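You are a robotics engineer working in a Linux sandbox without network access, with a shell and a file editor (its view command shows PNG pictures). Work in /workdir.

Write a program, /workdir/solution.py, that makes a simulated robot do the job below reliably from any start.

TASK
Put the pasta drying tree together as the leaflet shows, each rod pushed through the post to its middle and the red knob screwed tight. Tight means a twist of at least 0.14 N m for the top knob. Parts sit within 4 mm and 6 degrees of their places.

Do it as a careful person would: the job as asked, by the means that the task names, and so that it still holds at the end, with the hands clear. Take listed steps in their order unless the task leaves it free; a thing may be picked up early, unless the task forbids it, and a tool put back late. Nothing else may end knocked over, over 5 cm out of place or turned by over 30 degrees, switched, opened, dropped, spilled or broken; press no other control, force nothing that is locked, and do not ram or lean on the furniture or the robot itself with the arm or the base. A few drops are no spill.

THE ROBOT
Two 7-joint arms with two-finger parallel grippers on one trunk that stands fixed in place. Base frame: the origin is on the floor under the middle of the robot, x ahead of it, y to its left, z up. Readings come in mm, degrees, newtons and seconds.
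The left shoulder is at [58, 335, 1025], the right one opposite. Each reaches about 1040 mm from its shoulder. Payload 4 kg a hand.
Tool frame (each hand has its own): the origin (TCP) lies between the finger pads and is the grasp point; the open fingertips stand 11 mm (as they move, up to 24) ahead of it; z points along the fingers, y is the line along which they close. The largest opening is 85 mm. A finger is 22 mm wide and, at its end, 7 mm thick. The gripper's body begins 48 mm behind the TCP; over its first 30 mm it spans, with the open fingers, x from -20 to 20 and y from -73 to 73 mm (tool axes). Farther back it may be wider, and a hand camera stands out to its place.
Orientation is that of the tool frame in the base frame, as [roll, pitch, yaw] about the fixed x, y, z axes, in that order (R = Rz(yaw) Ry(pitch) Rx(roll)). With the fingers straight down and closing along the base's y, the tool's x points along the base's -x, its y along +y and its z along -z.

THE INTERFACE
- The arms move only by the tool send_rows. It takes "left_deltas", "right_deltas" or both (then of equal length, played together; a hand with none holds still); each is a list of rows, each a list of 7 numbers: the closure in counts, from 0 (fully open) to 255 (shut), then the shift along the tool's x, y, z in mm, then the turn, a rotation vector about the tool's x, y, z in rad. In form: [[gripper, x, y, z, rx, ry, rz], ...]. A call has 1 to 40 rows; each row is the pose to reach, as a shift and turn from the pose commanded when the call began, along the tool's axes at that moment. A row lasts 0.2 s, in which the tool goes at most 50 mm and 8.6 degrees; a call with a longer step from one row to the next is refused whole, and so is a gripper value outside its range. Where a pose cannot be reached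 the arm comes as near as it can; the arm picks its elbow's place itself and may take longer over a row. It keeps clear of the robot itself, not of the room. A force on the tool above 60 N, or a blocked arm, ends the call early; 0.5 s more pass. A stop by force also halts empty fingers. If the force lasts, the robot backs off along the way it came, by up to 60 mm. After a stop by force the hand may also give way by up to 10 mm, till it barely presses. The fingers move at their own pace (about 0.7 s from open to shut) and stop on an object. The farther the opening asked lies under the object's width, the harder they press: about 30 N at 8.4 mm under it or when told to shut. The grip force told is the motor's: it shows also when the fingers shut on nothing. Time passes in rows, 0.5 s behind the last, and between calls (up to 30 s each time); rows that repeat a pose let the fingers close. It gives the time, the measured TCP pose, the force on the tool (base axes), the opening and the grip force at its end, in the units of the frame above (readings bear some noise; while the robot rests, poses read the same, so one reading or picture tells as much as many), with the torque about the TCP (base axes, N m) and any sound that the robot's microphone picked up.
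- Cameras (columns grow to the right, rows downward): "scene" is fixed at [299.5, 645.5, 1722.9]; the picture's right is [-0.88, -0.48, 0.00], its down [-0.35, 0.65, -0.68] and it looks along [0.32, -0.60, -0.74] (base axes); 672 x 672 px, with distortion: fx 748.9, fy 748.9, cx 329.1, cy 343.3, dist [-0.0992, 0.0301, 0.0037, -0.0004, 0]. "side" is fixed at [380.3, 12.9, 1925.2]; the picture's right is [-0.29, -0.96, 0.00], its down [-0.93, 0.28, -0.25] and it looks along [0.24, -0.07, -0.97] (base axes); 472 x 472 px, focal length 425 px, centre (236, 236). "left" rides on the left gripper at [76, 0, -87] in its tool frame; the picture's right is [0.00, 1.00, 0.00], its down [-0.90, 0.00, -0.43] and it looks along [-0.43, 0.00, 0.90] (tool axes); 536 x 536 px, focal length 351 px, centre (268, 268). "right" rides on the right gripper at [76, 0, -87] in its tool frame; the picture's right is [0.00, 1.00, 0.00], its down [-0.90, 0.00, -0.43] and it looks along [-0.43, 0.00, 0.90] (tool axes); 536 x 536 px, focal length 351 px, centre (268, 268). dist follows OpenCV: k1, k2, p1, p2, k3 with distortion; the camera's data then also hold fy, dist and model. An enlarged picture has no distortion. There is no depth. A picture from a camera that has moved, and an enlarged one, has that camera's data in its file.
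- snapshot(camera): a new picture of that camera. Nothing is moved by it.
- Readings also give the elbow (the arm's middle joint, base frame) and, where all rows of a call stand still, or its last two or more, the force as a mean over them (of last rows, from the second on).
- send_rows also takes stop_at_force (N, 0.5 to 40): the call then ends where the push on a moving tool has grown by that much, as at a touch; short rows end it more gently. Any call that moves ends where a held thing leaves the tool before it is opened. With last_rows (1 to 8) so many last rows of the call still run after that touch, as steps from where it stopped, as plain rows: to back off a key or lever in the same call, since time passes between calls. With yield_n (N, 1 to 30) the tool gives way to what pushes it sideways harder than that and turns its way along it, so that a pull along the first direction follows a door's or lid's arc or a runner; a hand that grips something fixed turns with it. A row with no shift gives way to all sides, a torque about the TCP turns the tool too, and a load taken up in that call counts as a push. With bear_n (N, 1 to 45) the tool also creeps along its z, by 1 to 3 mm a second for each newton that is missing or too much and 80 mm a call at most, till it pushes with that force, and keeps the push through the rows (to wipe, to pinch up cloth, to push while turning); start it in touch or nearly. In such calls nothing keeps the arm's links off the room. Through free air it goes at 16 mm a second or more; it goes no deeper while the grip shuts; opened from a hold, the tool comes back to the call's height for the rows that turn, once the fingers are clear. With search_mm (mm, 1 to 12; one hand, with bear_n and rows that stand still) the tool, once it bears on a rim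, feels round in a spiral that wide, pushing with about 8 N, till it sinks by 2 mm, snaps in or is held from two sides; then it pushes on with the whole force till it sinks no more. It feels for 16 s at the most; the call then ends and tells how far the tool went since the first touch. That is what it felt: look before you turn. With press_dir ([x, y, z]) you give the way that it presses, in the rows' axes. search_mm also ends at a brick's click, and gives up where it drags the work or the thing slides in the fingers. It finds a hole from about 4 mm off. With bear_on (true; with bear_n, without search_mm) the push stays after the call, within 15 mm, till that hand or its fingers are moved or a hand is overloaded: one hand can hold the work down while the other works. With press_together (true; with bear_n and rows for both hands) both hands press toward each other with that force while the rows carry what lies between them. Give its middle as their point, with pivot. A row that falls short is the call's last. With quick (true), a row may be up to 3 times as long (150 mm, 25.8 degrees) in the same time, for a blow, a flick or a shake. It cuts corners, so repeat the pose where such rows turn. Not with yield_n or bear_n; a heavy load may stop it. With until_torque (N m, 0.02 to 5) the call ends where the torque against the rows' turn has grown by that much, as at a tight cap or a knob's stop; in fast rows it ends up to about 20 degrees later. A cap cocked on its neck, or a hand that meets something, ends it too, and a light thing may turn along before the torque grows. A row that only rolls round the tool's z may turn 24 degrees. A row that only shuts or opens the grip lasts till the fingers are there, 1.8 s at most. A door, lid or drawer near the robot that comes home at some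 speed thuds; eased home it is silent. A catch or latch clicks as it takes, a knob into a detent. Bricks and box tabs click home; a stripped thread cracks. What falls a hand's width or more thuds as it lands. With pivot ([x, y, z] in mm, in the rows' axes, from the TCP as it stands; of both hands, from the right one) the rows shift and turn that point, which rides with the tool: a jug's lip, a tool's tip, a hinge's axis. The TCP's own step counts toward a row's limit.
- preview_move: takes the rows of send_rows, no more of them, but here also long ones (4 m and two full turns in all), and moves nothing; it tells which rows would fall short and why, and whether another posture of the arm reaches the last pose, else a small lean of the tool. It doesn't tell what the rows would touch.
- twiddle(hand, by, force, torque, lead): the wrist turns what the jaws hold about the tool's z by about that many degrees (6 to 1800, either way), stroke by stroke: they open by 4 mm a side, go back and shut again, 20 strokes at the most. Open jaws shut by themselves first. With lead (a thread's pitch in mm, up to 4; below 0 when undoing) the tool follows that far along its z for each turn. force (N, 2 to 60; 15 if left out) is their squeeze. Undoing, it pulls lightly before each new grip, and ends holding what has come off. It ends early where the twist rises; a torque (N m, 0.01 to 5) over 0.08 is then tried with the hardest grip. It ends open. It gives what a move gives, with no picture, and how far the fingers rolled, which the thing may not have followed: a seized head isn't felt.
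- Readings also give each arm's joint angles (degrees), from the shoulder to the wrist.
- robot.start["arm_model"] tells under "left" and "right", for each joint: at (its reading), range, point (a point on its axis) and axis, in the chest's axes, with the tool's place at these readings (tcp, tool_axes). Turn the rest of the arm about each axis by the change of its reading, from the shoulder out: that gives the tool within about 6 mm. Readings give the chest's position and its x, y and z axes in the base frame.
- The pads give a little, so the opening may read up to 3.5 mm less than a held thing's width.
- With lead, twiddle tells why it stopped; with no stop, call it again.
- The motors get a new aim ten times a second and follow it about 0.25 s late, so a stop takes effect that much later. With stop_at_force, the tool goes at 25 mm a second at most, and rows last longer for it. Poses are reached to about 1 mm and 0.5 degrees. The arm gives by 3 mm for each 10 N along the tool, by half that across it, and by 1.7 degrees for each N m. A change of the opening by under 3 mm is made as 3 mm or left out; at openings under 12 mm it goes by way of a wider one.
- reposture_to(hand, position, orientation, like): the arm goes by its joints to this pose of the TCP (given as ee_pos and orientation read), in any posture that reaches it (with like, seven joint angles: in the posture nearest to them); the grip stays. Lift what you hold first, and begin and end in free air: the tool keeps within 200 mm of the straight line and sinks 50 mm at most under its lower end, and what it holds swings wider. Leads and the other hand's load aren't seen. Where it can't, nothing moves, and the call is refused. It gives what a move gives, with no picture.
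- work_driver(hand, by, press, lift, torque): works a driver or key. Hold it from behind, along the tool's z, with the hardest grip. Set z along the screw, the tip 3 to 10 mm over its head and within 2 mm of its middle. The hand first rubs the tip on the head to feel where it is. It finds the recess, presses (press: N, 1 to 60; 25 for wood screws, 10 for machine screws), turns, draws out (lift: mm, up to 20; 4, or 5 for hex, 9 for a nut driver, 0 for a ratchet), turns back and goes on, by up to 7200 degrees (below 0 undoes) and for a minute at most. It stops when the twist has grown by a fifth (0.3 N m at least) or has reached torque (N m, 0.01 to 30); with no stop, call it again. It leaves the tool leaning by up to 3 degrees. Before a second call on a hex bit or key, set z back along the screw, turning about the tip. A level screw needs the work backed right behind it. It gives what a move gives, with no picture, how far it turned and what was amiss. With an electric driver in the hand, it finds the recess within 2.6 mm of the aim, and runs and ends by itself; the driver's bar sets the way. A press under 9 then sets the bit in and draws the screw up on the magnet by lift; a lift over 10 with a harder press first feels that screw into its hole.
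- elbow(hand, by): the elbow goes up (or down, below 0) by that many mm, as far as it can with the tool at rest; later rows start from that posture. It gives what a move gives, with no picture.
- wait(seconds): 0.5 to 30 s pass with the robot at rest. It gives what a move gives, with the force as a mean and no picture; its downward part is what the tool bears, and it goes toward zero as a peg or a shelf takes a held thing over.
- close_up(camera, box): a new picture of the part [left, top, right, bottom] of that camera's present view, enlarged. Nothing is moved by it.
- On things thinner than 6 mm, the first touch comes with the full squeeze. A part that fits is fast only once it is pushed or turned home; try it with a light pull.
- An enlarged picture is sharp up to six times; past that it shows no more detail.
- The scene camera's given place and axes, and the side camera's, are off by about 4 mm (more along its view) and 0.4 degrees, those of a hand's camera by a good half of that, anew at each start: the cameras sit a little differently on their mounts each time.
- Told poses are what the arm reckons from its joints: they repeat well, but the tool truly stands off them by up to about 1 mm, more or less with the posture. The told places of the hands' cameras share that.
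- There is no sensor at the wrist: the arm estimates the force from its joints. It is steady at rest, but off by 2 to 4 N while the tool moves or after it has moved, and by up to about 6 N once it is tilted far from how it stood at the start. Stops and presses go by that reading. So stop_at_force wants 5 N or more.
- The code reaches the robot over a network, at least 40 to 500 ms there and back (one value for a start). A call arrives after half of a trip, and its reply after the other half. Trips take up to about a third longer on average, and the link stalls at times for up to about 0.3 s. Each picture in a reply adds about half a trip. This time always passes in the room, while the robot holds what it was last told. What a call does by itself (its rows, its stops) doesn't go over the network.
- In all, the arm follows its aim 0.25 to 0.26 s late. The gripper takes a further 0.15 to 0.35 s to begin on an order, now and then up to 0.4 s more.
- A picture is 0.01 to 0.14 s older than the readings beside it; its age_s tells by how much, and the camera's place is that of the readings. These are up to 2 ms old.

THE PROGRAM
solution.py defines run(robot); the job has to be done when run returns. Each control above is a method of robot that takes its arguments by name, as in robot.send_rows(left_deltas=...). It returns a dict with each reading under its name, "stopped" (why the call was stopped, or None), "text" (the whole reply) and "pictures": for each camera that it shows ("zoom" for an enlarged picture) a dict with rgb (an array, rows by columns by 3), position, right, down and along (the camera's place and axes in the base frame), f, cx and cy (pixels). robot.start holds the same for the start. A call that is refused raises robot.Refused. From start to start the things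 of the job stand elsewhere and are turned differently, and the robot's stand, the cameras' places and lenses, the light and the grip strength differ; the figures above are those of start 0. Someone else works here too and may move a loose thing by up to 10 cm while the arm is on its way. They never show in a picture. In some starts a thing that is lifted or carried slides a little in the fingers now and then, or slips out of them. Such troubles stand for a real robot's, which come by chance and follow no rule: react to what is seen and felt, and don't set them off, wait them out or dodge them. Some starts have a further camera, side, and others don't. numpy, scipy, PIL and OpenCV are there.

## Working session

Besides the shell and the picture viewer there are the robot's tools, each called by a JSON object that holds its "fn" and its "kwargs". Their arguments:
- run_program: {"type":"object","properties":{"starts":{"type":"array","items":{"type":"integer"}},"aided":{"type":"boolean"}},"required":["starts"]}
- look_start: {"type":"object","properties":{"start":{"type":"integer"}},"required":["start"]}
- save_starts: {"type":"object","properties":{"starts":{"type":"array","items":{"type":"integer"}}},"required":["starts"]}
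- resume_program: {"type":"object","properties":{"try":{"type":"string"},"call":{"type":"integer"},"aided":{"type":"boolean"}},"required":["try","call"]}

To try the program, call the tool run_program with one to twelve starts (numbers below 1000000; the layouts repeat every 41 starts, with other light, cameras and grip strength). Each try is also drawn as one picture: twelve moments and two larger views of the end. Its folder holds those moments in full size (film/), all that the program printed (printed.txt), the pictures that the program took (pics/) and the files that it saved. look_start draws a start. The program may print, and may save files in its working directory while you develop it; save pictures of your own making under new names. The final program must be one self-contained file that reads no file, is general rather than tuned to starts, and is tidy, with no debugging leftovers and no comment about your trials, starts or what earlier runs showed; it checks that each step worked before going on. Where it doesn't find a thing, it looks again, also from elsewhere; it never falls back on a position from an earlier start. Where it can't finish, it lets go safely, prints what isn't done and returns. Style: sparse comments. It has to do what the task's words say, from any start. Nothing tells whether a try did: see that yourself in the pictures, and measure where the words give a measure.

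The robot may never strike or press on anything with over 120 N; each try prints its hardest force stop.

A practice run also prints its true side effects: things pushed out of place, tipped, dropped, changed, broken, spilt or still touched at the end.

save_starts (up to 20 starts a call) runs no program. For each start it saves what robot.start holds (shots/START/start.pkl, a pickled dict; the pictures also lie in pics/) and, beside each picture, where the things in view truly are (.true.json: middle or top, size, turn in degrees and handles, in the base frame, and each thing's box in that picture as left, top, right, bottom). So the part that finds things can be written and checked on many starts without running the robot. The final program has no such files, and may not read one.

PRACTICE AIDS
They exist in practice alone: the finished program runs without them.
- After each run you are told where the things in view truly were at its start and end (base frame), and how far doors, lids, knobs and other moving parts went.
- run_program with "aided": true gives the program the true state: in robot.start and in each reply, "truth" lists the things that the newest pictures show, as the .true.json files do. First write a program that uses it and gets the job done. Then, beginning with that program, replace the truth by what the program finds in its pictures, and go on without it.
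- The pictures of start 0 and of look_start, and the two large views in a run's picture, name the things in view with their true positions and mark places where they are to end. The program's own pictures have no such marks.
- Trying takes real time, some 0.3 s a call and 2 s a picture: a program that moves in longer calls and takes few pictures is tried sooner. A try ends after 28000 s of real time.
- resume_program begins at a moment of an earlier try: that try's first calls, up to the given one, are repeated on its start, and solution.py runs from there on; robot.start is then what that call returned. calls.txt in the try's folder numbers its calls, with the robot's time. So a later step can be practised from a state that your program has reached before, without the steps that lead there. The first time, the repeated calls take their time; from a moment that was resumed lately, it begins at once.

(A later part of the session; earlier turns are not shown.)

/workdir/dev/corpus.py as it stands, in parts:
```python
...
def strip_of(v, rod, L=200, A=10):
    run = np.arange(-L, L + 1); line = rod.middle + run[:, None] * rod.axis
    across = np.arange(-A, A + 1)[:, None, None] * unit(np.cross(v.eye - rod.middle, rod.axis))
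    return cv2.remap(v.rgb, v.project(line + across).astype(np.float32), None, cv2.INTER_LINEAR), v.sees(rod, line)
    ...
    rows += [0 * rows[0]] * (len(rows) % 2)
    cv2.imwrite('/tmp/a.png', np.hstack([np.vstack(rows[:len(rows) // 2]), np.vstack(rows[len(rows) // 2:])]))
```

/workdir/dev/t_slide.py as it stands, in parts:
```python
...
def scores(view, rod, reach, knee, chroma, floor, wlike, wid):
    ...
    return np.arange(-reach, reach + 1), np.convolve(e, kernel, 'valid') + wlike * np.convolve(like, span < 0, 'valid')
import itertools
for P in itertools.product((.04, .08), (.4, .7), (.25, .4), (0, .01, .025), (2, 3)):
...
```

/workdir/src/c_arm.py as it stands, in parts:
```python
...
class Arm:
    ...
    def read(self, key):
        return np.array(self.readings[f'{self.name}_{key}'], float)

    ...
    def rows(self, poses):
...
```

```bash
cd /workdir/dev && python3 - <<'E'
src = open('t_slide.py').read().split('import itertools')[0]
import sys; sys.argv = sys.argv[:1]
exec(src)
P = (.06, .75, .33, .015, 3); res = []
for c in cs:
    path, v, rod, held = c
    sh, sc = scores(v, rod, 60 if held else 150, *P); near = np.abs(sh) <= 7
    res.append((sc[near].max() - sc[~near].max(), sh[sc.argmax()], c))
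res.sort(key=lambda r: r[0]); rows = []
for m, e, (path, v, rod, held) in res[:12]:
    s, seen = strip_of(v, rod); s = s.astype(np.uint8)[..., ::-1].copy(); s[0, ~seen] = (255, 0, 0); s[:2, [60, 340]] = (0, 255, 0)
    s = cv2.resize(s, None, fx=2, fy=2); cv2.putText(s, f'{path[4:-4]} {m:.2f} {e}', (0, 40), 0, .35, (0, 255, 255)); rows.append(np.pad(s, ((0, 3), (0, 6), (0, 0))))
cv2.imwrite('/tmp/a.png', np.hstack([np.vstack(rows[:6]), np.vstack(rows[6:])]))
E
cd .. && grep -v '^watch\|preview\|^make_way\|^thread_rod\|^let_go\|^grasp\|^knob_gap' runs/024_start7/log.txt | sed 's/ cpu [0-9.]*//; s/Hold(height=//; s/, sink.*0) cost/ cost/; s/array//g' | cut -c1-165 | grep -v '^  [0-9]* \(send\|repo\)' | head -70
```

```text
unwind call 61 t=123.9 right True
identify call 67 t=128.8 True foot [719.3  57.3 770. ] 56 post [682.9 244.  766. ] standing False loose 8 odd [] fitted 0 knob (([771.8, -70.6, 758. ]), 90, ([ 1.2, 
prepare call 67 t=128.8 
plan_for call 67 t=128.8 right 24.0, pitch=175 cost 30 at [771.8 -70.6 758. ] pick 26/74 place 90/5 roll 0
plan_for call 67 t=128.8 left 115, pitch=0 cost -50 at [682.9 244.  766. ] pick 135/90 place -34/-0 roll 0
gauge call 80 t=153.2 [[73, 0], [81, 64]] base [ 0.5 -0.7 -0. ] held [ 0.  -0.7  1.6] grip [ 0.5  0.1 -0.3 -0.  -0.  -0.2] basetilt 0.0
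gauge call 83 t=156.3 [[82, 0], [93, 86]] base [ 0.4 -0.8 -0. ] held [-0.1 -0.8  0.7] grip [ 0.6  0.2  0.1 -0.   0.1 -0.2] basetilt 0.0
stand_post call 88 t=166.8 
plan_for call 88 t=166.8 right -45, pitch=-38 cost -35 at [ 679.4 -220.5  769. ] pick 9/52 place 56/52 roll 0
unwind call 102 t=181.5 left False
draw_back call 105 t=186.2 left None
unwind call 110 t=186.2 left False
draw_back call 112 t=190.6 left None
gauge call 118 t=199.4 [[70, 0], [31, 0]] base [ 2.5 -2.   0.2] held [ 0.  -0.1  0.6] grip [-0.3  0.4 -0.8 -0.2 -0.3 -0.1] basetilt 0.2
gauge call 123 t=206.8 [[74, 0], [50, 74]] base [ 3.  -3.3  0.2] held [-0.2  0.4  0.3] grip [-0.4  0.3 -0.8 -0.4 -0.6 -0.1] basetilt 0.3
gauge call 126 t=209.1 [[70, 0], [57, 45]] base [ 4.1 -3.7  0.2] held [ 0.1 -0.   1.1] grip [-0.7  0.  -0.6 -0.2 -0.7 -0.1] basetilt 0.3
gauge call 131 t=216.3 [[73, 0], [53, 100]] base [ 2.7 -2.4  0.2] held [ 0.4 -0.7  0.8] grip [-0.9 -0.  -1.  -0.2 -0.9 -0.1] basetilt 0.3
unmoved call 134 t=221.9 True [[84]] base [ 1.  -1.2  1.7] held [ 0.9 -0.2  1.3]
measure_rods call 138 t=232.6 [[84]] [-1.6] [([4.8, 0.7, 1.5])]
plan_for call 138 t=232.6 left -45, pitch=-38 cost -21 at [685.8 312.5 769. ] pick 2/52 place -35/52 roll -0
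gauge call 151 t=252.8 [[79, 20], [36, 38]] base [0.2 0.1 0.3] held [-0.6 -1.4 -0.2] grip [ 0.9  0.3 -1.1  0.  -0.3 -0.1] basetilt 0.5
gauge call 154 t=255.3 [[81, 20], [46, 73]] base [0.3 0.4 0.2] held [ 0.1 -1.2  0.4] grip [ 0.7  0.5 -0.6 -0.  -0.2 -0.1] basetilt 0.7
unmoved call 157 t=261.0 True [[73]] base [0.9 0.8 1.3] held [ 0.6 -1.   1.2]
measure_rods call 161 t=272.3 [[76]] [-1.6  0.4] [([0.9, 1. , 1.5])]
plan_for call 161 t=272.3 right -45, pitch=-38 cost -35 at [ 699.4 -354.2  769. ] pick 9/52 place 56/52 roll 0
gauge call 174 t=293.3 [[61, 40], [27, 93]] base [0.2 0.2 0.4] held [-1.4 -1.5 -0.3] grip [ 1.   0.2 -4.5  0.  -0.  -0. ] basetilt 0.1
gauge call 177 t=295.7 [[62, 43], [34, 91]] base [-0.1  0.3  0.3] held [-1.  -1.9 -0.4] grip [ 1.2  0.1 -4.3 -0.2 -0.1 -0. ] basetilt 0.1
unmoved call 180 t=301.4 True [[91]] base [ 0.3 -0.1  1.7] held [-0.5 -2.   1.4]
measure_rods call 184 t=312.1 [[84]] [-1.6  0.4 -1.7] [([ 0.8, -1. ,  1.8])]
plan_for call 184 t=312.1 left -45, pitch=-38 cost -22 at [684.6 357.4 769. ] pick 2/52 place -35/52 roll -0
unwind call 201 t=339.5 right True
gauge call 205 t=342.7 [[66, 63], [33, 54]] base [-0.1 -1.   0.3] held [-1.7  0.5 -0.6] grip [ 1.3 -0.1 -2.8  0.1 -0.2 -0.1] basetilt 0.3
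unmoved call 208 t=348.3 True [[77]] base [ 0.5 -0.4  1. ] held [-1.2  0.7  0.5]
measure_rods call 212 t=359.0 [[83]] [-1.6  0.4 -1.7 -0.9] [([1.4, 0.5, 1. ])]
plan_for call 212 t=359.0 right -45, pitch=-38 cost -35 at [ 686.  -265.5  769. ] pick 8/52 place 56/52 roll 0
gauge call 225 t=380.3 [[61, 87], [30, 76]] base [-0.1 -0.4  0.2] held [-0.5 -0.1  0.4] grip [ 0.4  0.2 -1.9  0.  -0.3 -0.1] basetilt 0.3
unmoved call 228 t=386.0 True [[95]] base [ 0.5 -0.6  0.9] held [-0.3 -0.6  1.4]
measure_rods call 232 t=396.7 [[85]] [-1.6  0.4 -1.7 -0.9  0.7] [([ 0.7, -2.6,  1.3])]
plan_for call 232 t=396.7 left -45, pitch=-38 cost -24 at [681.9 447.3 769. ] pick 2/52 place -34/52 roll -0
gauge call 245 t=417.9 [[80, 94], [40, 77]] base [-0.4 -1.   0.3] held [ 0.1 -0.7 -0.5] grip [ 0.2  0.3 -0.1  0.1 -0.4  0.2] basetilt 0.2
gauge call 248 t=420.3 [[85, 74], [50, 41]] base [-0.6 -0.6  0.3] held [ 0.2 -1.2 -0.2] grip [ 0.1  0.5 -0.1  0.  -0.5  0.2] basetilt 0.2
unmoved call 251 t=425.9 True [[89]] base [-0.4 -0.4  0.9] held [ 0.5 -0.4  0.1]
measure_rods call 255 t=431.9 [[76]] [ -1.6   0.4  -1.7  -0.9   0.7 122.3] [([ 9.1, -7.8,  2.2])]
measure_rods call 267 t=448.4 [[71]] [-1.6  0.4 -1.7 -0.9  0.7 93.5] [([ 33. , -17.5,   2.6])]
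measure_rods call 279 t=469.6 [[88]] [-1.6  0.4 -1.7 -0.9  0.7 42.1] [([ 1. , -0. ,  0.1])]
measure_rods call 291 t=487.3 [[94]] [-1.6  0.4 -1.7 -0.9  0.7 -0.7] [([1.7, 0.9, 1.2])]
plan_for call 291 t=487.3 right -45, pitch=-38 cost -34 at [ 692.5 -309.6  769. ] pick 8/52 place 57/52 roll 0
gauge call 304 t=508.9 [[62, 95], [94, 93]] base [ 0.6 -0.2  0.2] held [ 0.6 -0.5 -0.2] grip [ 0.7 -0.3 -0.5  0.1 -0.3 -0.1] basetilt 0.2
unmoved call 307 t=514.5 True [[97]] base [ 0.9 -0.8  0.5] held [ 0.4 -0.5  0.9]
measure_rods call 311 t=525.3 [[97]] [-1.6  0.4 -1.7 -0.9  0.7 -0.7 -0.6] [([ 0.4, -0.9,  1.3])]
plan_for call 311 t=525.3 left -45, pitch=-38 cost -27 at [683.3 402.4 769. ] pick 2/52 place -34/52 roll -0
gauge call 324 t=546.0 [[54, 48], [39, 36]] base [ 0.  -1.5  0.3] held [-0.8 -1.3  0.1] grip [ 1.3 -0.2  0.9  0.1 -0.2  0.1] basetilt 0.3
gauge call 327 t=548.5 [[59, 85], [33, 46]] base [ 0.1 -1.4  0.3] held [-0.1 -1.3 -0.4] grip [ 1.6  0.2  0.9  0.1 -0.3  0.1] basetilt 0.2
unmoved call 330 t=554.1 True [[92]] base [ 0.  -1.5  1.4] held [ 0.1 -0.1  0.2]
measure_rods call 334 t=564.9 [[76]] [-1.6  0.4 -1.7 -0.9  0.7 -0.7 -0.6  1.5] [([1.9, 0.3, 0.9])]
plan_for call 334 t=564.9 right 24.0, pitch=175 cost 30 at [771.8 -70.6 758. ] pick 26/74 place 90/5 roll 0
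unwind call 343 t=588.3 right False
draw_back call 345 t=592.2 right None
gauge call 351 t=603.7 [[41, 77], [44, 43]] base [ 1.4  0.  -0.2] held [ 0.9 -0.7  1. ] grip [ 1.  -1.4  0.9 -1.4 -2.7 -0.1] basetilt 0.2
gauge call 354 t=606.8 [[43, 78], [37, 61]] base [ 1.2  0.  -0.1] held [ 0.5 -0.2  0.4] grip [ 0.7 -1.4  0.7 -1.5 -2.8 -0.1] basetilt 0.0
place_knob call 359 t=616.0 
widest_stroke call 359 t=616.0 ('left', 24.0, pitch=55, sink=12.0, rise=0.0), np.int64(20), np.int64(-80))
unwind call 367 t=625.1 left False
draw_back call 369 t=630.7 left None
unwind call 378 t=644.7 left True
screw_knob call 487 t=913.4 
measure_rods call 490 t=919.5 [[83]] [ 3.1  0.4 -1.9 -0.9  2.7 -0.7  2.9  1.5] [([0.2, 0.5, 2. ]), ([-0.2,  0.5,  1.8]), ([0.1, 0.6, 1.6]), ([-0.1,  0.3,  1. ])]
measure_rods call 502 t=937.5 [[75]] [ 0.7  0.4 -1.9 -0.9  2.7 -0.7  2.9  1.5] [([-1. ,  0.3,  1.9])]
measure_rods call 514 t=954.1 [[94]] [ 0.7  0.4 -1.2 -0.9  2.7 -0.7  2.9  1.5] [([0.2, 2.1, 1.7])]
measure_rods call 526 t=970.9 [[84]] [ 0.7  0.4 -1.2 -0.9  0.5 -0.7  2.9  1.5] [([-0.9,  1. ,  1.9])]
```

View /tmp/a.png

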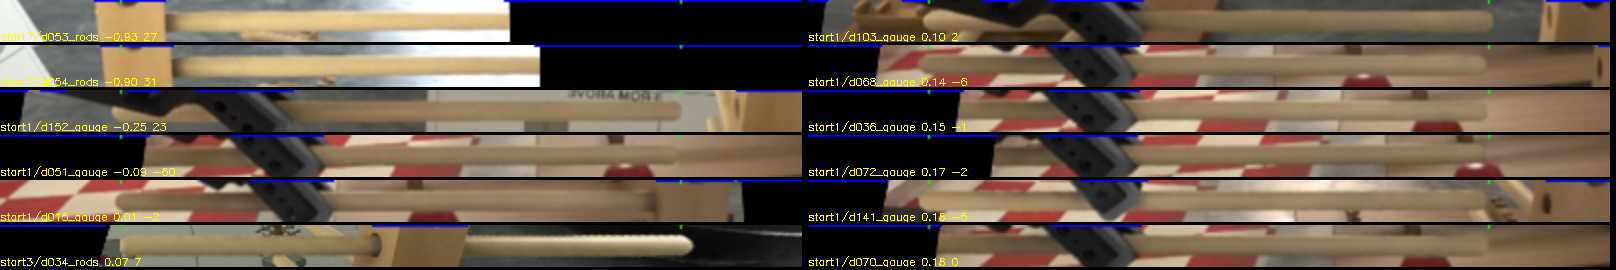

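```bash
cd /workdir && grep '^  \(1[0-3][0-9]\|2[45][0-9]\|2[678][0-9]\) send' runs/024_start7/log.txt | sed 's/(.* hand).*//' | cut -c1-160; echo; grep '!!' runs/024_start7/log.txt; echo; awk '/measure_rods.*rod 7/{f=1} f' runs/024_start1/log.txt | grep -v '^watch\|^let_go\|^grasp' | sed 's/ cpu [0-9.]*//; s/Hold(height=//; s/, sink.*0) cost/ cost/; s/array//g; s/(. is at the shoulder)//; s/hand would fall short://; s/another posture of the arm reaches the last pose/ALT/' | cut -c1-150 | grep -v '^  [0-9]* \(send\).*\] $' | awk '/top knob|pitch=55|pitch=45/{g=1} g' | head -60
```

```text
  120 send r [605.8, -110.3, 842.6] F [-2.3, 0.0, -3.5] M [0.42, -0.39, 0.08] 10.1 [-32  69 -76 105 -94 -36 159] stopped in row 8 
  128 send r [603.2, -110.9, 842.4] F [-3.1, -0.6, -2.6] M [0.15, -0.22, -0.3] 10.1 [-31  68 -75 106 -93 -36 154] stopped in row 8 
  133 send r [610.3, -102.1, 843.7] F [-2.5, 0.5, -2.4] M [0.26, -0.39, -0.03] 10.1 [-30  68 -75 103 -97 -37 160] 
  135 send r [690.7, 14.7, 841.3] F [-0.1, -0.4, -3.1] M [0.38, -0.13, 0.07] 10.1 [ -11   74  -74   79 -101  -43  167] 
  250 send l [552.3, 157.6, 943.4] F [-0.1, 2.4, -1.3] M [-0.7, 0.02, -0.3] 10.1 [-38  53 -88 118 -89 -49 120] 
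  252 send l [563.4, 151.2, 943.7] F [-0.1, 1.4, -0.6] M [-0.38, 0.0, -0.28] 10.1 [-36  54 -87 116 -90 -49 121] stopped in row 5 
  259 send l [568.4, 148.8, 932.1] F [0.6, 2.9, -0.5] M [-0.62, 0.08, -0.3] 28.4 [-39  64 -87 130 -52 -52  95] 
  262 send l [575.3, 145.1, 941.3] F [0.3, 3.2, 0.0] M [-0.38, 0.14, -0.51] 10.1 [-38  59 -86 125 -61 -47 100] stopped in row 5 
  271 send l [595.8, 137.6, 931.6] F [1.3, 3.0, 0.0] M [-0.65, 0.37, -0.41] 27.7 [-38  66 -86 125 -52 -50  99] 
  274 send l [674.0, 87.5, 941.2] F [-0.7, 2.3, 0.1] M [-0.49, 0.37, -0.31] 10.1 [-26  62 -78 105 -68 -41 113] 
  283 send l [639.6, 110.4, 936.5] F [0.5, 1.5, 1.3] M [-0.47, 0.27, -0.23] 28.4 [-32  63 -81 115 -58 -44 104] 
  286 send l [674.8, 87.4, 940.4] F [-0.2, 3.2, -1.3] M [-0.72, 0.12, -0.52] 10.1 [-26  62 -78 105 -68 -41 112] 

!! measure_rods call 538 t=986.4: the post isn't where it should be
!! check_rods call 538 t=986.4: the post isn't where it should be

plan_for call 708 t=1211.7 left 24.0, pitch=55 cost -63 at [ 616.6 -190.1  762. ] pick -60/55 place -60/55 roll 0
  preview 716 left  row 8, 9, 10 (row 8: joint 7 at its end ; short by 29.0 mm and 0.0 degrees; ALT)
  preview 717 left  row 9, 10, 11 (row 9: joint 7 at its end ; short by 60.0 mm and 0.0 degrees; ALT)
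  preview 718 left  row 9, 10, 11 (row 9: joint 7 at its end ; short by 47.0 mm and 0.0 degrees; ALT)
  preview 719 left  row 9, 10, 11, 12, 13 (row 9: joint 7 at its end ; short by 45.0 mm and 0.0 degrees; ALT)
  preview 720 left  row 10, 11, 12 (row 10: joint 7 at its end ; short by 38.0 mm and 0.0 degrees; ALT)
unwind call 720 t=1223.0 left False
draw_back call 722 t=1227.6 left None
  preview 723 left  row 4, 5, 6, 7 (row 4: joint 7 at its end ; short by 49.0 mm and 0.0 degrees; ALT)
  preview 724 left  row 5, 6, 7 (row 5: joint 7 at its end ; short by 46.0 mm and 1.0 degrees; ALT)
  preview 725 left  row 5, 6, 7 (row 5: joint 7 at its end ; short by 29.0 mm and 0.0 degrees; ALT)
  preview 726 left  row 5, 6, 7 (row 5: joint 7 at its end ; short by 39.0 mm and 0.0 degrees; ALT)
  preview 727 left  row 5, 6, 7, 8 (row 5: joint 7 at its end ; short by 49.0 mm and 0.0 degrees; ALT)
unwind call 727 t=1227.6 left False
draw_back call 729 t=1231.6 left None
  preview 730 left  row 5, 6, 7 (row 5: joint 7 at its end ; short by 38.0 mm and 0.0 degrees; ALT)
  preview 731 left  row 5, 6, 7 (row 5: joint 7 at its end ; short by 42.0 mm and 1.0 degrees; ALT)
  preview 732 left  row 6, 7, 8 (row 6: joint 7 at its end ; short by 41.0 mm and 0.0 degrees; ALT)
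  preview 733 left  row 5, 6, 7, 8 (row 5: joint 7 at its end ; short by 48.0 mm and 0.0 degrees; ALT)
  preview 734 left  row 5, 6, 7, 8 (row 5: joint 7 at its end ; short by 46.0 mm and 0.0 degrees; ALT)
  735 repo l [559.3, -27.1, 1150.9] F [-1.1, -1.0, -0.1] M [-0.24, 0.22, 0.28] 35.0 [-31  33 -83 108 -86 -16 114] 
  REFUSED reposture_to it found no way there; nothing moved
Traceback (most recent call last):
  File "solution.py", line 1779, in g
    try: r = f(self, *a, **k)
             ~^^^^^^^^^^^^^^^
  File "solution.py", line 1072, in unwind
    arm.bend(q)
    ~~~~~~~~^^^
  File "solution.py", line 502, in bend
    reply = self.robot.reposture_to(
  File "solution.py", line 1758, in g
    try: rep = f(**kw)
               ~^^^^^^
Refused: it found no way there; nothing moved

Traceback (most recent call last):
  File "solution.py", line 1779, in g
    try: r = f(self, *a, **k)
             ~^^^^^^^^^^^^^^^
  File "solution.py", line 1597, in place_knob
    self.bring(plan)
    ~~~~~~~~~~^^^^^^
  File "solution.py", line 1178, in bring
    self.travel(arm, shifted(plan.place, plan.lead), plan.place)
    ~~~~~~~~~~~^^^^^^^^^^^^^^^^^^^^^^^^^^^^^^^^^^^^^^^^^^^^^^^^^
  File "solution.py", line 1045, in travel
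    elif not self.unwind(arm, goal):
             ~~~~~~~~~~~^^^^^^^^^^^
  File "solution.py", line 1779, in g
    try: r = f(self, *a, **k)
             ~^^^^^^^^^^^^^^^
  File "solution.py", line 1072, in unwind
```

```bash
cd /workdir && awk '/^  735 repo/{f=1} f' runs/024_start1/log.txt | grep -v '^watch\|^let_go\|^grasp\|^    \|File\|Traceback\|^$\|preview\|^Refused' | sed 's/ cpu [0-9.]*//; s/Hold(height=//; s/, sink.*0) cost/ cost/; s/array//g; s/F \[.*\] M \[[^]]*\]//' | cut -c1-230 | head -64
```

```text
  735 repo l [559.3, -27.1, 1150.9]  35.0 [-31  33 -83 108 -86 -16 114] 
  REFUSED reposture_to it found no way there; nothing moved
  740 send l [614.7, -186.7, 774.1]  35.0 [ 12  74 -60  73 -99 -34 153] 
identify call 755 t=1264.9 True foot [751.6   6.4 770. ] 83 post [751.6   6.4 871. ] standing True loose 0 odd [] fitted 8 knob (([ 618. , -192.7,  761.9]), 0, ([ 0. ,  0.3, -0.1]))
plan_for call 755 t=1264.9 left 24.0, pitch=55 cost -63 at [ 618.  -192.7  761.9] pick -56/55 place -60/55 roll 0
  760 send l [621.0, -188.1, 773.4]  52.1 [  11   97 -101   72  -64  -66  151] 
  768 repo l [624.6, -306.5, 968.2]  35.0 [ 17  67 -63  76 -49 -25 110] 
  769 repo l [567.0, -249.2, 1046.6]  35.0 [ 19  42 -34  81 -40  12  84] 
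  770 repo l [527.8, 12.5, 1122.0]  35.0 [ 22  14  -2  86 -25  53  47] 
unwind call 770 t=1291.7 left True
gauge call 776 t=1299.5 [[75, 0], [65, 19]] base [-3.2  0.3 -0.1] held [-5.1 -1.   0.6] grip [ 7.7  2.3  1.6  0.6 -0.5 -1. ] basetilt 0.1
gauge call 779 t=1302.0 [[73, 0], [57, 23]] base [-1.1  1.6 -0.1] held [-5.3 -1.1  0.8] grip [ 7.8  2.2  2.1  1.9 -0.7 -1. ] basetilt 0.1
  781 send l [755.9, 9.9, 1040.5]  35.0 [ 16  48  -1  45 -24  62  51] stopped in row 10 (left hand): the force on the tool changed by as much as was asked; the commanded pose now lies on the row's line, as far along as the tool go
gauge call 784 t=1307.2 [[56, 0], [54, 21]] base [-1.3  1.5 -0.2] held [-4.5  0.1  0.3] grip [ 7.5  2.4  2.9  3.3 -1.4 -1. ] basetilt 0.1
  786 send l [754.2, 9.3, 1041.0]  35.0 [ 16  47   0  47 -24  61  52] stopped in row 8 (left hand): the force on the tool changed by as much as was asked; the commanded pose now lies on the row's line, as far along as the tool got
gauge call 789 t=1311.9 [[56, 0], [29, 34]] base [-1.2  1.3 -0.1] held [-3.9 -0.1  0.7] grip [ 7.4  2.5  1.4  4.4 -2.2 -1. ] basetilt 0.2
  791 send l [754.7, 8.4, 1041.1]  35.0 [ 17  46   0  49 -23  58  52] stopped in row 11 (left hand): the force on the tool changed by as much as was asked; the commanded pose now lies on the row's line, as far along as the tool go
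gauge call 794 t=1317.3 [[57, 0], [34, 28]] base [-1.3  1.4 -0.1] held [-4.  -0.6  0.3] grip [ 7.3  2.2  2.3  5.  -2.4 -0.9] basetilt 0.2
  796 send l [753.7, 9.2, 1040.9]  35.0 [ 17  46   0  49 -23  58  52] stopped in row 9 (left hand): the force on the tool changed by as much as was asked; the commanded pose now lies on the row's line, as far along as the tool got
!! place_knob call 797 t=1322.3: the knob doesn't go onto the stud
make_way call 800 t=1328.9 right None
  804 send l [619.4, -190.5, 773.3]  35.0 [ 42  59   0  75 -18  12  32] stopped in row 7 (left hand): the force on the tool changed by as much as was asked; the commanded pose now lies on the row's line, as far along as the tool g
identify call 818 t=1355.9 True foot [751.2   6.7 770. ] 83 post [751.2   6.7 871. ] standing True loose 0 odd [] fitted 8 knob (([ 618.2, -193.1,  763.4]), 0, ([-4.7, -1.1,  1.4]))
plan_for call 818 t=1355.9 left 24.0, pitch=55 cost -63 at [ 618.2 -193.1  763.4] pick -54/55 place -60/55 roll 0
  824 repo l [512.7, 138.8, 1307.0]  85.1 [ 71 -22  43 107  -5  22  61] 
  825 repo l [473.3, -138.1, 1186.4]  85.1 [ 54   8   4 110 -26  -7  70] 
  826 repo l [430.4, -211.7, 954.7]  85.1 [ 32  39 -42 112 -50 -38  86] 
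  827 repo l [366.9, -150.6, 840.6]  85.1 [ 16  63 -74 115 -69 -58  91] 
unwind call 827 t=1369.5 left True
  832 send l [617.8, -187.3, 774.8]  52.1 [ 12  79 -69  74 -85 -43 141] 
unwind call 839 t=1378.9 left False
draw_back call 841 t=1383.0 left None
unwind call 846 t=1383.0 left False
draw_back call 848 t=1386.9 left None
  854 repo l [666.5, -23.7, 1208.9]  35.0 [-27  53 -93  93 -77 -24 114] 
  REFUSED reposture_to it found no way there; nothing moved
  859 send l [618.0, -188.1, 775.2]  35.0 [ 12  77 -65  74 -87 -40 140] 
  880 repo l [730.2, 348.9, 1177.9]  85.1 [-60  35 -65  94 -45  12  74] 
  881 repo l [814.6, 322.1, 1276.2]  85.1 [ -28   31  -24   89 -129   39  143] 
  882 repo l [786.4, 239.9, 1220.3]  85.1 [-49  65 -83  81 -48  16 124] 
  883 repo l [663.6, 307.7, 995.0]  85.1 [-52  60 -65  76  -2  55  81] 
unwind call 883 t=1441.3 left True
identify call 895 t=1453.2 True foot [751.7   6.3 770. ] 83 post [751.7   6.3 871. ] standing True loose 0 odd [] fitted 8 knob (([ 622.5, -193.1,  763.6]), 1, ([0.5, 0.9, 1.6]))
plan_for call 895 t=1453.2 left 24.0, pitch=55 cost -63 at [ 622.5 -193.1  763.6] pick -64/55 place -60/55 roll 0
make_way call 897 t=1461.8 right None
  902 send l [618.0, -187.6, 775.4]  52.1 [ 22  64 -29  71  22  18  16] 
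gauge call 910 t=1482.4 [[79, 0], [90, 41]] base [-2.9  0.1  0.1] held [ 0.4  1.6 -0.4] grip [ 1.3 -1.3 -1.7 -0.9 -0.5  0. ] basetilt 0.2
gauge call 913 t=1484.6 [[47, 0], [34, 41]] base [-0.6  1.6 -0. ] held [ 0.4  1.6 -0.1] grip [ 0.9 -1.1 -1.1 -1.5 -0.4  0. ] basetilt 0.3
  915 send l [750.1, 12.1, 1038.8]  35.3 [  1  53 -43  44  13  62  35] 
knob_gap call 918 t=1492.6 [[99]] 7.426206840859129 [([753.0, 5.0, 1024.0], 111.0), ([753.0, 5.0, 877.0], 173.0)]
place_knob call 918 t=1492.6 
widest_stroke call 918 t=1492.6 ('left', 24.0, pitch=55, sink=12.0, rise=0.0), np.int64(20), np.int64(-80))
knob_gap call 921 t=1495.6 [[91]] 7.333855441258632 [([753.0, 5.0, 1024.0], 111.0), ([753.0, 5.0, 877.0], 173.0)]
  925 send l [744.0, 3.6, 1036.3]  52.4 [ 36  52  -2  36  31  73 -61] 
  927 send l [749.7, 12.8, 1037.0]  35.7 [  6  64 -52  19  18  84  57] 
  931 send l [749.3, 12.7, 1037.1]  35.3 [  5  64 -52  20  18  84  57] 
  935 send l [744.2, 9.2, 1036.3]  35.0 [ 12  42 -27  60  23  46  -8] stopped in row 8 (left hand): the torque grew by the amount asked; the commanded pose is now the measured one
knob_gap call 937 t=1531.9 [[98]] 6.731124910100161 [([753.0, 5.0, 1023.0], -137.0), ([753.0, 5.0, 877.0], 173.0)]
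  940 send l [745.4, 9.2, 1036.4]  35.3 [  5  46 -35  56  18  50  13] stopped in row 11 (left hand): the torque grew by the amount asked; the commanded pose is now the measured one
knob_gap call 942 t=1540.5 [[95]] 6.496941057312354 [([753.0, 5.0, 1023.0], 159.0), ([753.0, 6.0, 877.0], 173.0)]
  REFUSED send_rows row 1 steps farther than a row can; nothing moved
  1003 repo l [544.9, 170.0, 939.8]  85.1 [ 59  31  18 130 -71 -43  32] 
  1004 repo l [635.6, 224.7, 970.0]  85.1 [ 31  31  13 132 -22 -50  22] 
  1005 repo l [629.0, 254.5, 957.6]  85.1 [  4  32  10 134  27 -58  12] 
```

View /workdir/runs/024_start1/film.png

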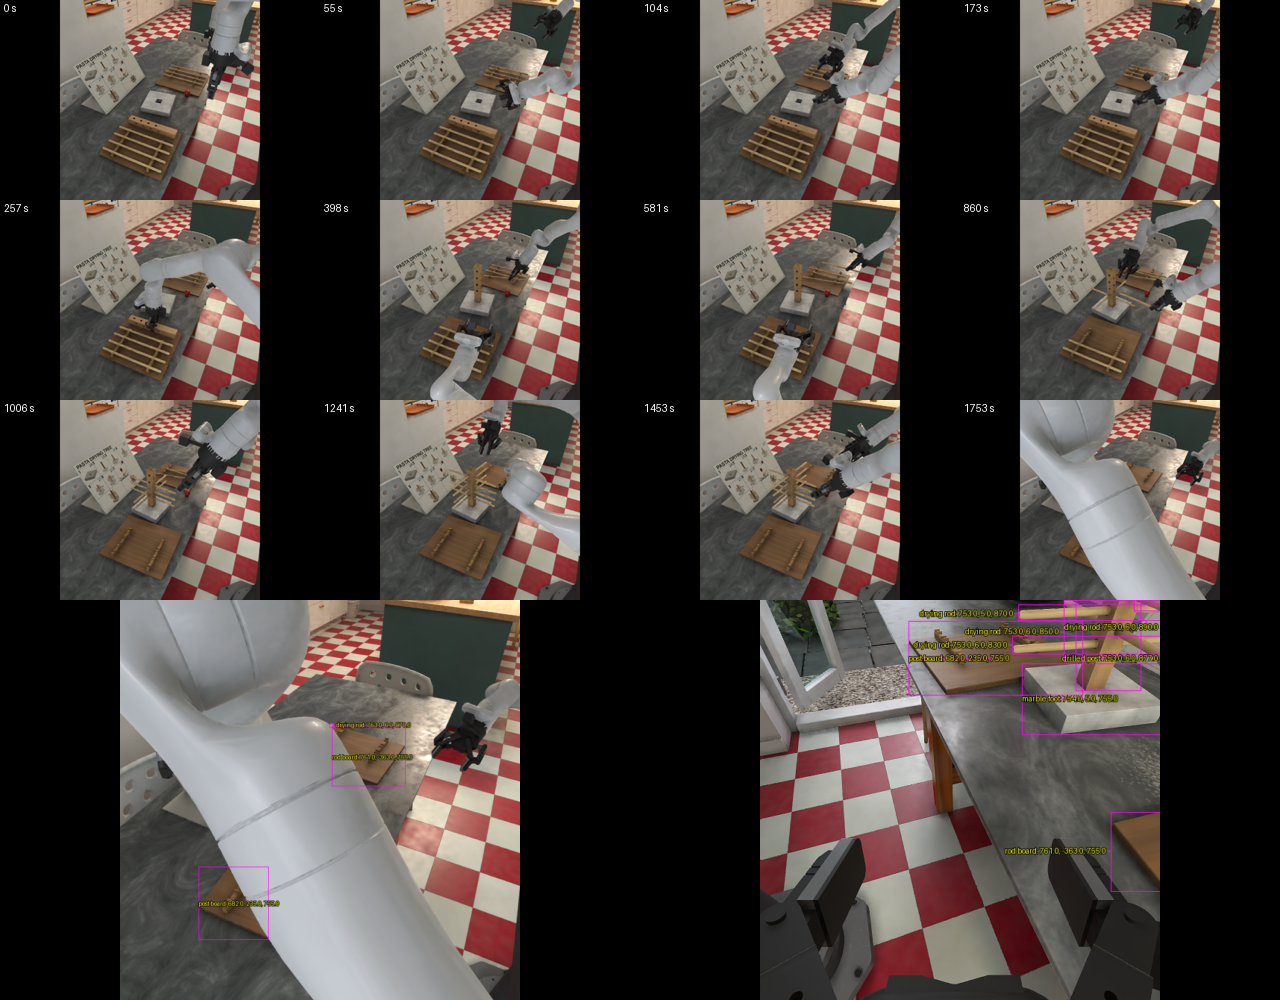

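```bash
cd /workdir && awk '/^  1005 repo/{f=1} f' runs/024_start1/log.txt | grep -v '^let_go\|^grasp\|^    \|File\|Traceback\|^$\|^Refused' | sed 's/ cpu [0-9.]*//; s/Hold(height=//; s/, sink.*0) cost/ cost/; s/array//g; s/F \[.*\] M \[[^]]*\]//' | cut -c1-260 | tail -22; sed -n 925,947p runs/024_start1/calls.txt | tr '\n' ';'
```

```text
watch call 1009 t=1656.7 left wanted -71 got -72/38 q [-41  59  -5 122 110 -62  -2]
watch call 1012 t=1658.1 left wanted -26 got -72/38 q [-41  58  -5 122 110 -62  -1]
watch call 1015 t=1662.3 right wanted 47 got 77/38 q [-44  98 -73 126 -46 -18 151]
identify call 1016 t=1662.3 False foot [751.4   6.4 770. ] 83 post [751.4   6.4 871. ] standing True loose 0 odd [] fitted 8 knob None
watch call 1018 t=1670.6 left wanted 35 got 34/58 q [-25   5 -53 112  58  55 -94]
watch call 1021 t=1674.8 left wanted -5 got -5/58 q [ 43 -21  70 120 -14  30  48]
watch call 1024 t=1681.5 right wanted -35 got -35/58 q [ -55   25  -81  106 -104  -62   90]
watch call 1027 t=1684.4 right wanted 5 got 6/58 q [ -90   71 -121   98 -105  -71  167]
watch call 1030 t=1698.6 left wanted 23 got 23/63 q [  62   21   -6  125   59   54 -135]
watch call 1033 t=1705.0 left wanted -67 got -67/38 q [  90 -114   78  127   64   58   39]
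watch call 1036 t=1706.3 left wanted -22 got -67/38 q [  90 -114   78  127   64   58   39]
watch call 1039 t=1713.4 right wanted 49 got 79/38 q [-37  93 -81 125 -58 -20 153]
watch call 1042 t=1717.9 right wanted 71 got 71/38 q [-70  63 -46 123 -41  36 146]
watch call 1045 t=1726.6 right wanted -19 got -19/63 q [ -95  -23 -155  123   53   41 -124]
watch call 1048 t=1732.7 right wanted 26 got 71/38 q [-82 110 -98 123  63  52  43]
watch call 1051 t=1736.9 left wanted -47 got -77/38 q [ 134 -108   86  131  110   39   -9]
  preview 1053 left hand would fall short: row 5, 6, 8, 9, 10, 11 (row 5: joint 1, 4, 6 at its end (1 is at the shoulder); short by 11.0 mm and 11.0 degrees; another posture of the arm reaches the last pose)
  1055 send l [398.0, 66.8, 959.8]  85.1 [ 176  -38   92  144  104   76 -138] left hand out of reach, approached as far as the arm can: row 23 (row 23: joint 1, 4 at its end (1 is at the shoulder); short by 20.0 mm and 7.0 degrees)
!! watch call 1055 t=1745.7: the left hand didn't get where it was sent (None)
!! identify call 1055 t=1745.7: the left hand didn't get where it was sent (None)
!! watch call 1057 t=1749.2: the left hand didn't get where it was sent (None)
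!! watch call 1059 t=1750.3: the left hand didn't get where it was sent (None)
925 1509.5 s send_rows;926 1510.8 s send_rows;927 1514.1 s send_rows;928 1515.8 s send_rows;929 1521.5 s send_rows;930 1522.8 s send_rows;931 1526.3 s send_rows;932 1527.5 s send_rows;933 1530.5 s send_rows;934 1531.9 s send_rows;935 1532.1 s close_up;936 1534.4 s send_rows;937 1536.2 s send_rows;938 1539.3 s send_rows;939 1540.5 s send_rows;940 1540.7 s close_up;941 1543.1 s send_rows;942 1543.3 s preview_move;943 1545.8 s send_rows;944 1545.9 s snapshot;945 1546.3 s preview_move;946 1550.2 s send_rows;947 1550.3 s snapshot;
```

```bash
cd /workdir && wc -l src/* dev/* && cat src/a_geo.py src/b_parts.py
```

```text
    179 src/a_geo.py
    169 src/b_parts.py
    161 src/c_arm.py
    220 src/d_vis.py
    232 src/e_find.py
    219 src/f_scene.py
    535 src/g_job.py
      0 dev/__pycache__
    135 dev/base.py
      8 dev/build.sh
     39 dev/corpus.py
    115 dev/debug.py
     11 dev/ed.py
     13 dev/k0.py
     10 dev/k1.py
     13 dev/m.py
     26 dev/off.py
      0 dev/old
     11 dev/t1.py
     15 dev/t2.py
      9 dev/t3.py
     23 dev/t_all.py
     18 dev/t_cal.py
     14 dev/t_foot.py
     29 dev/t_knob.py
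     20 dev/t_rod.py
     25 dev/t_slide.py
     16 dev/tab.py
   2265 totalwc: dev/__pycache__: Is a directory
wc: dev/old: Is a directory
```

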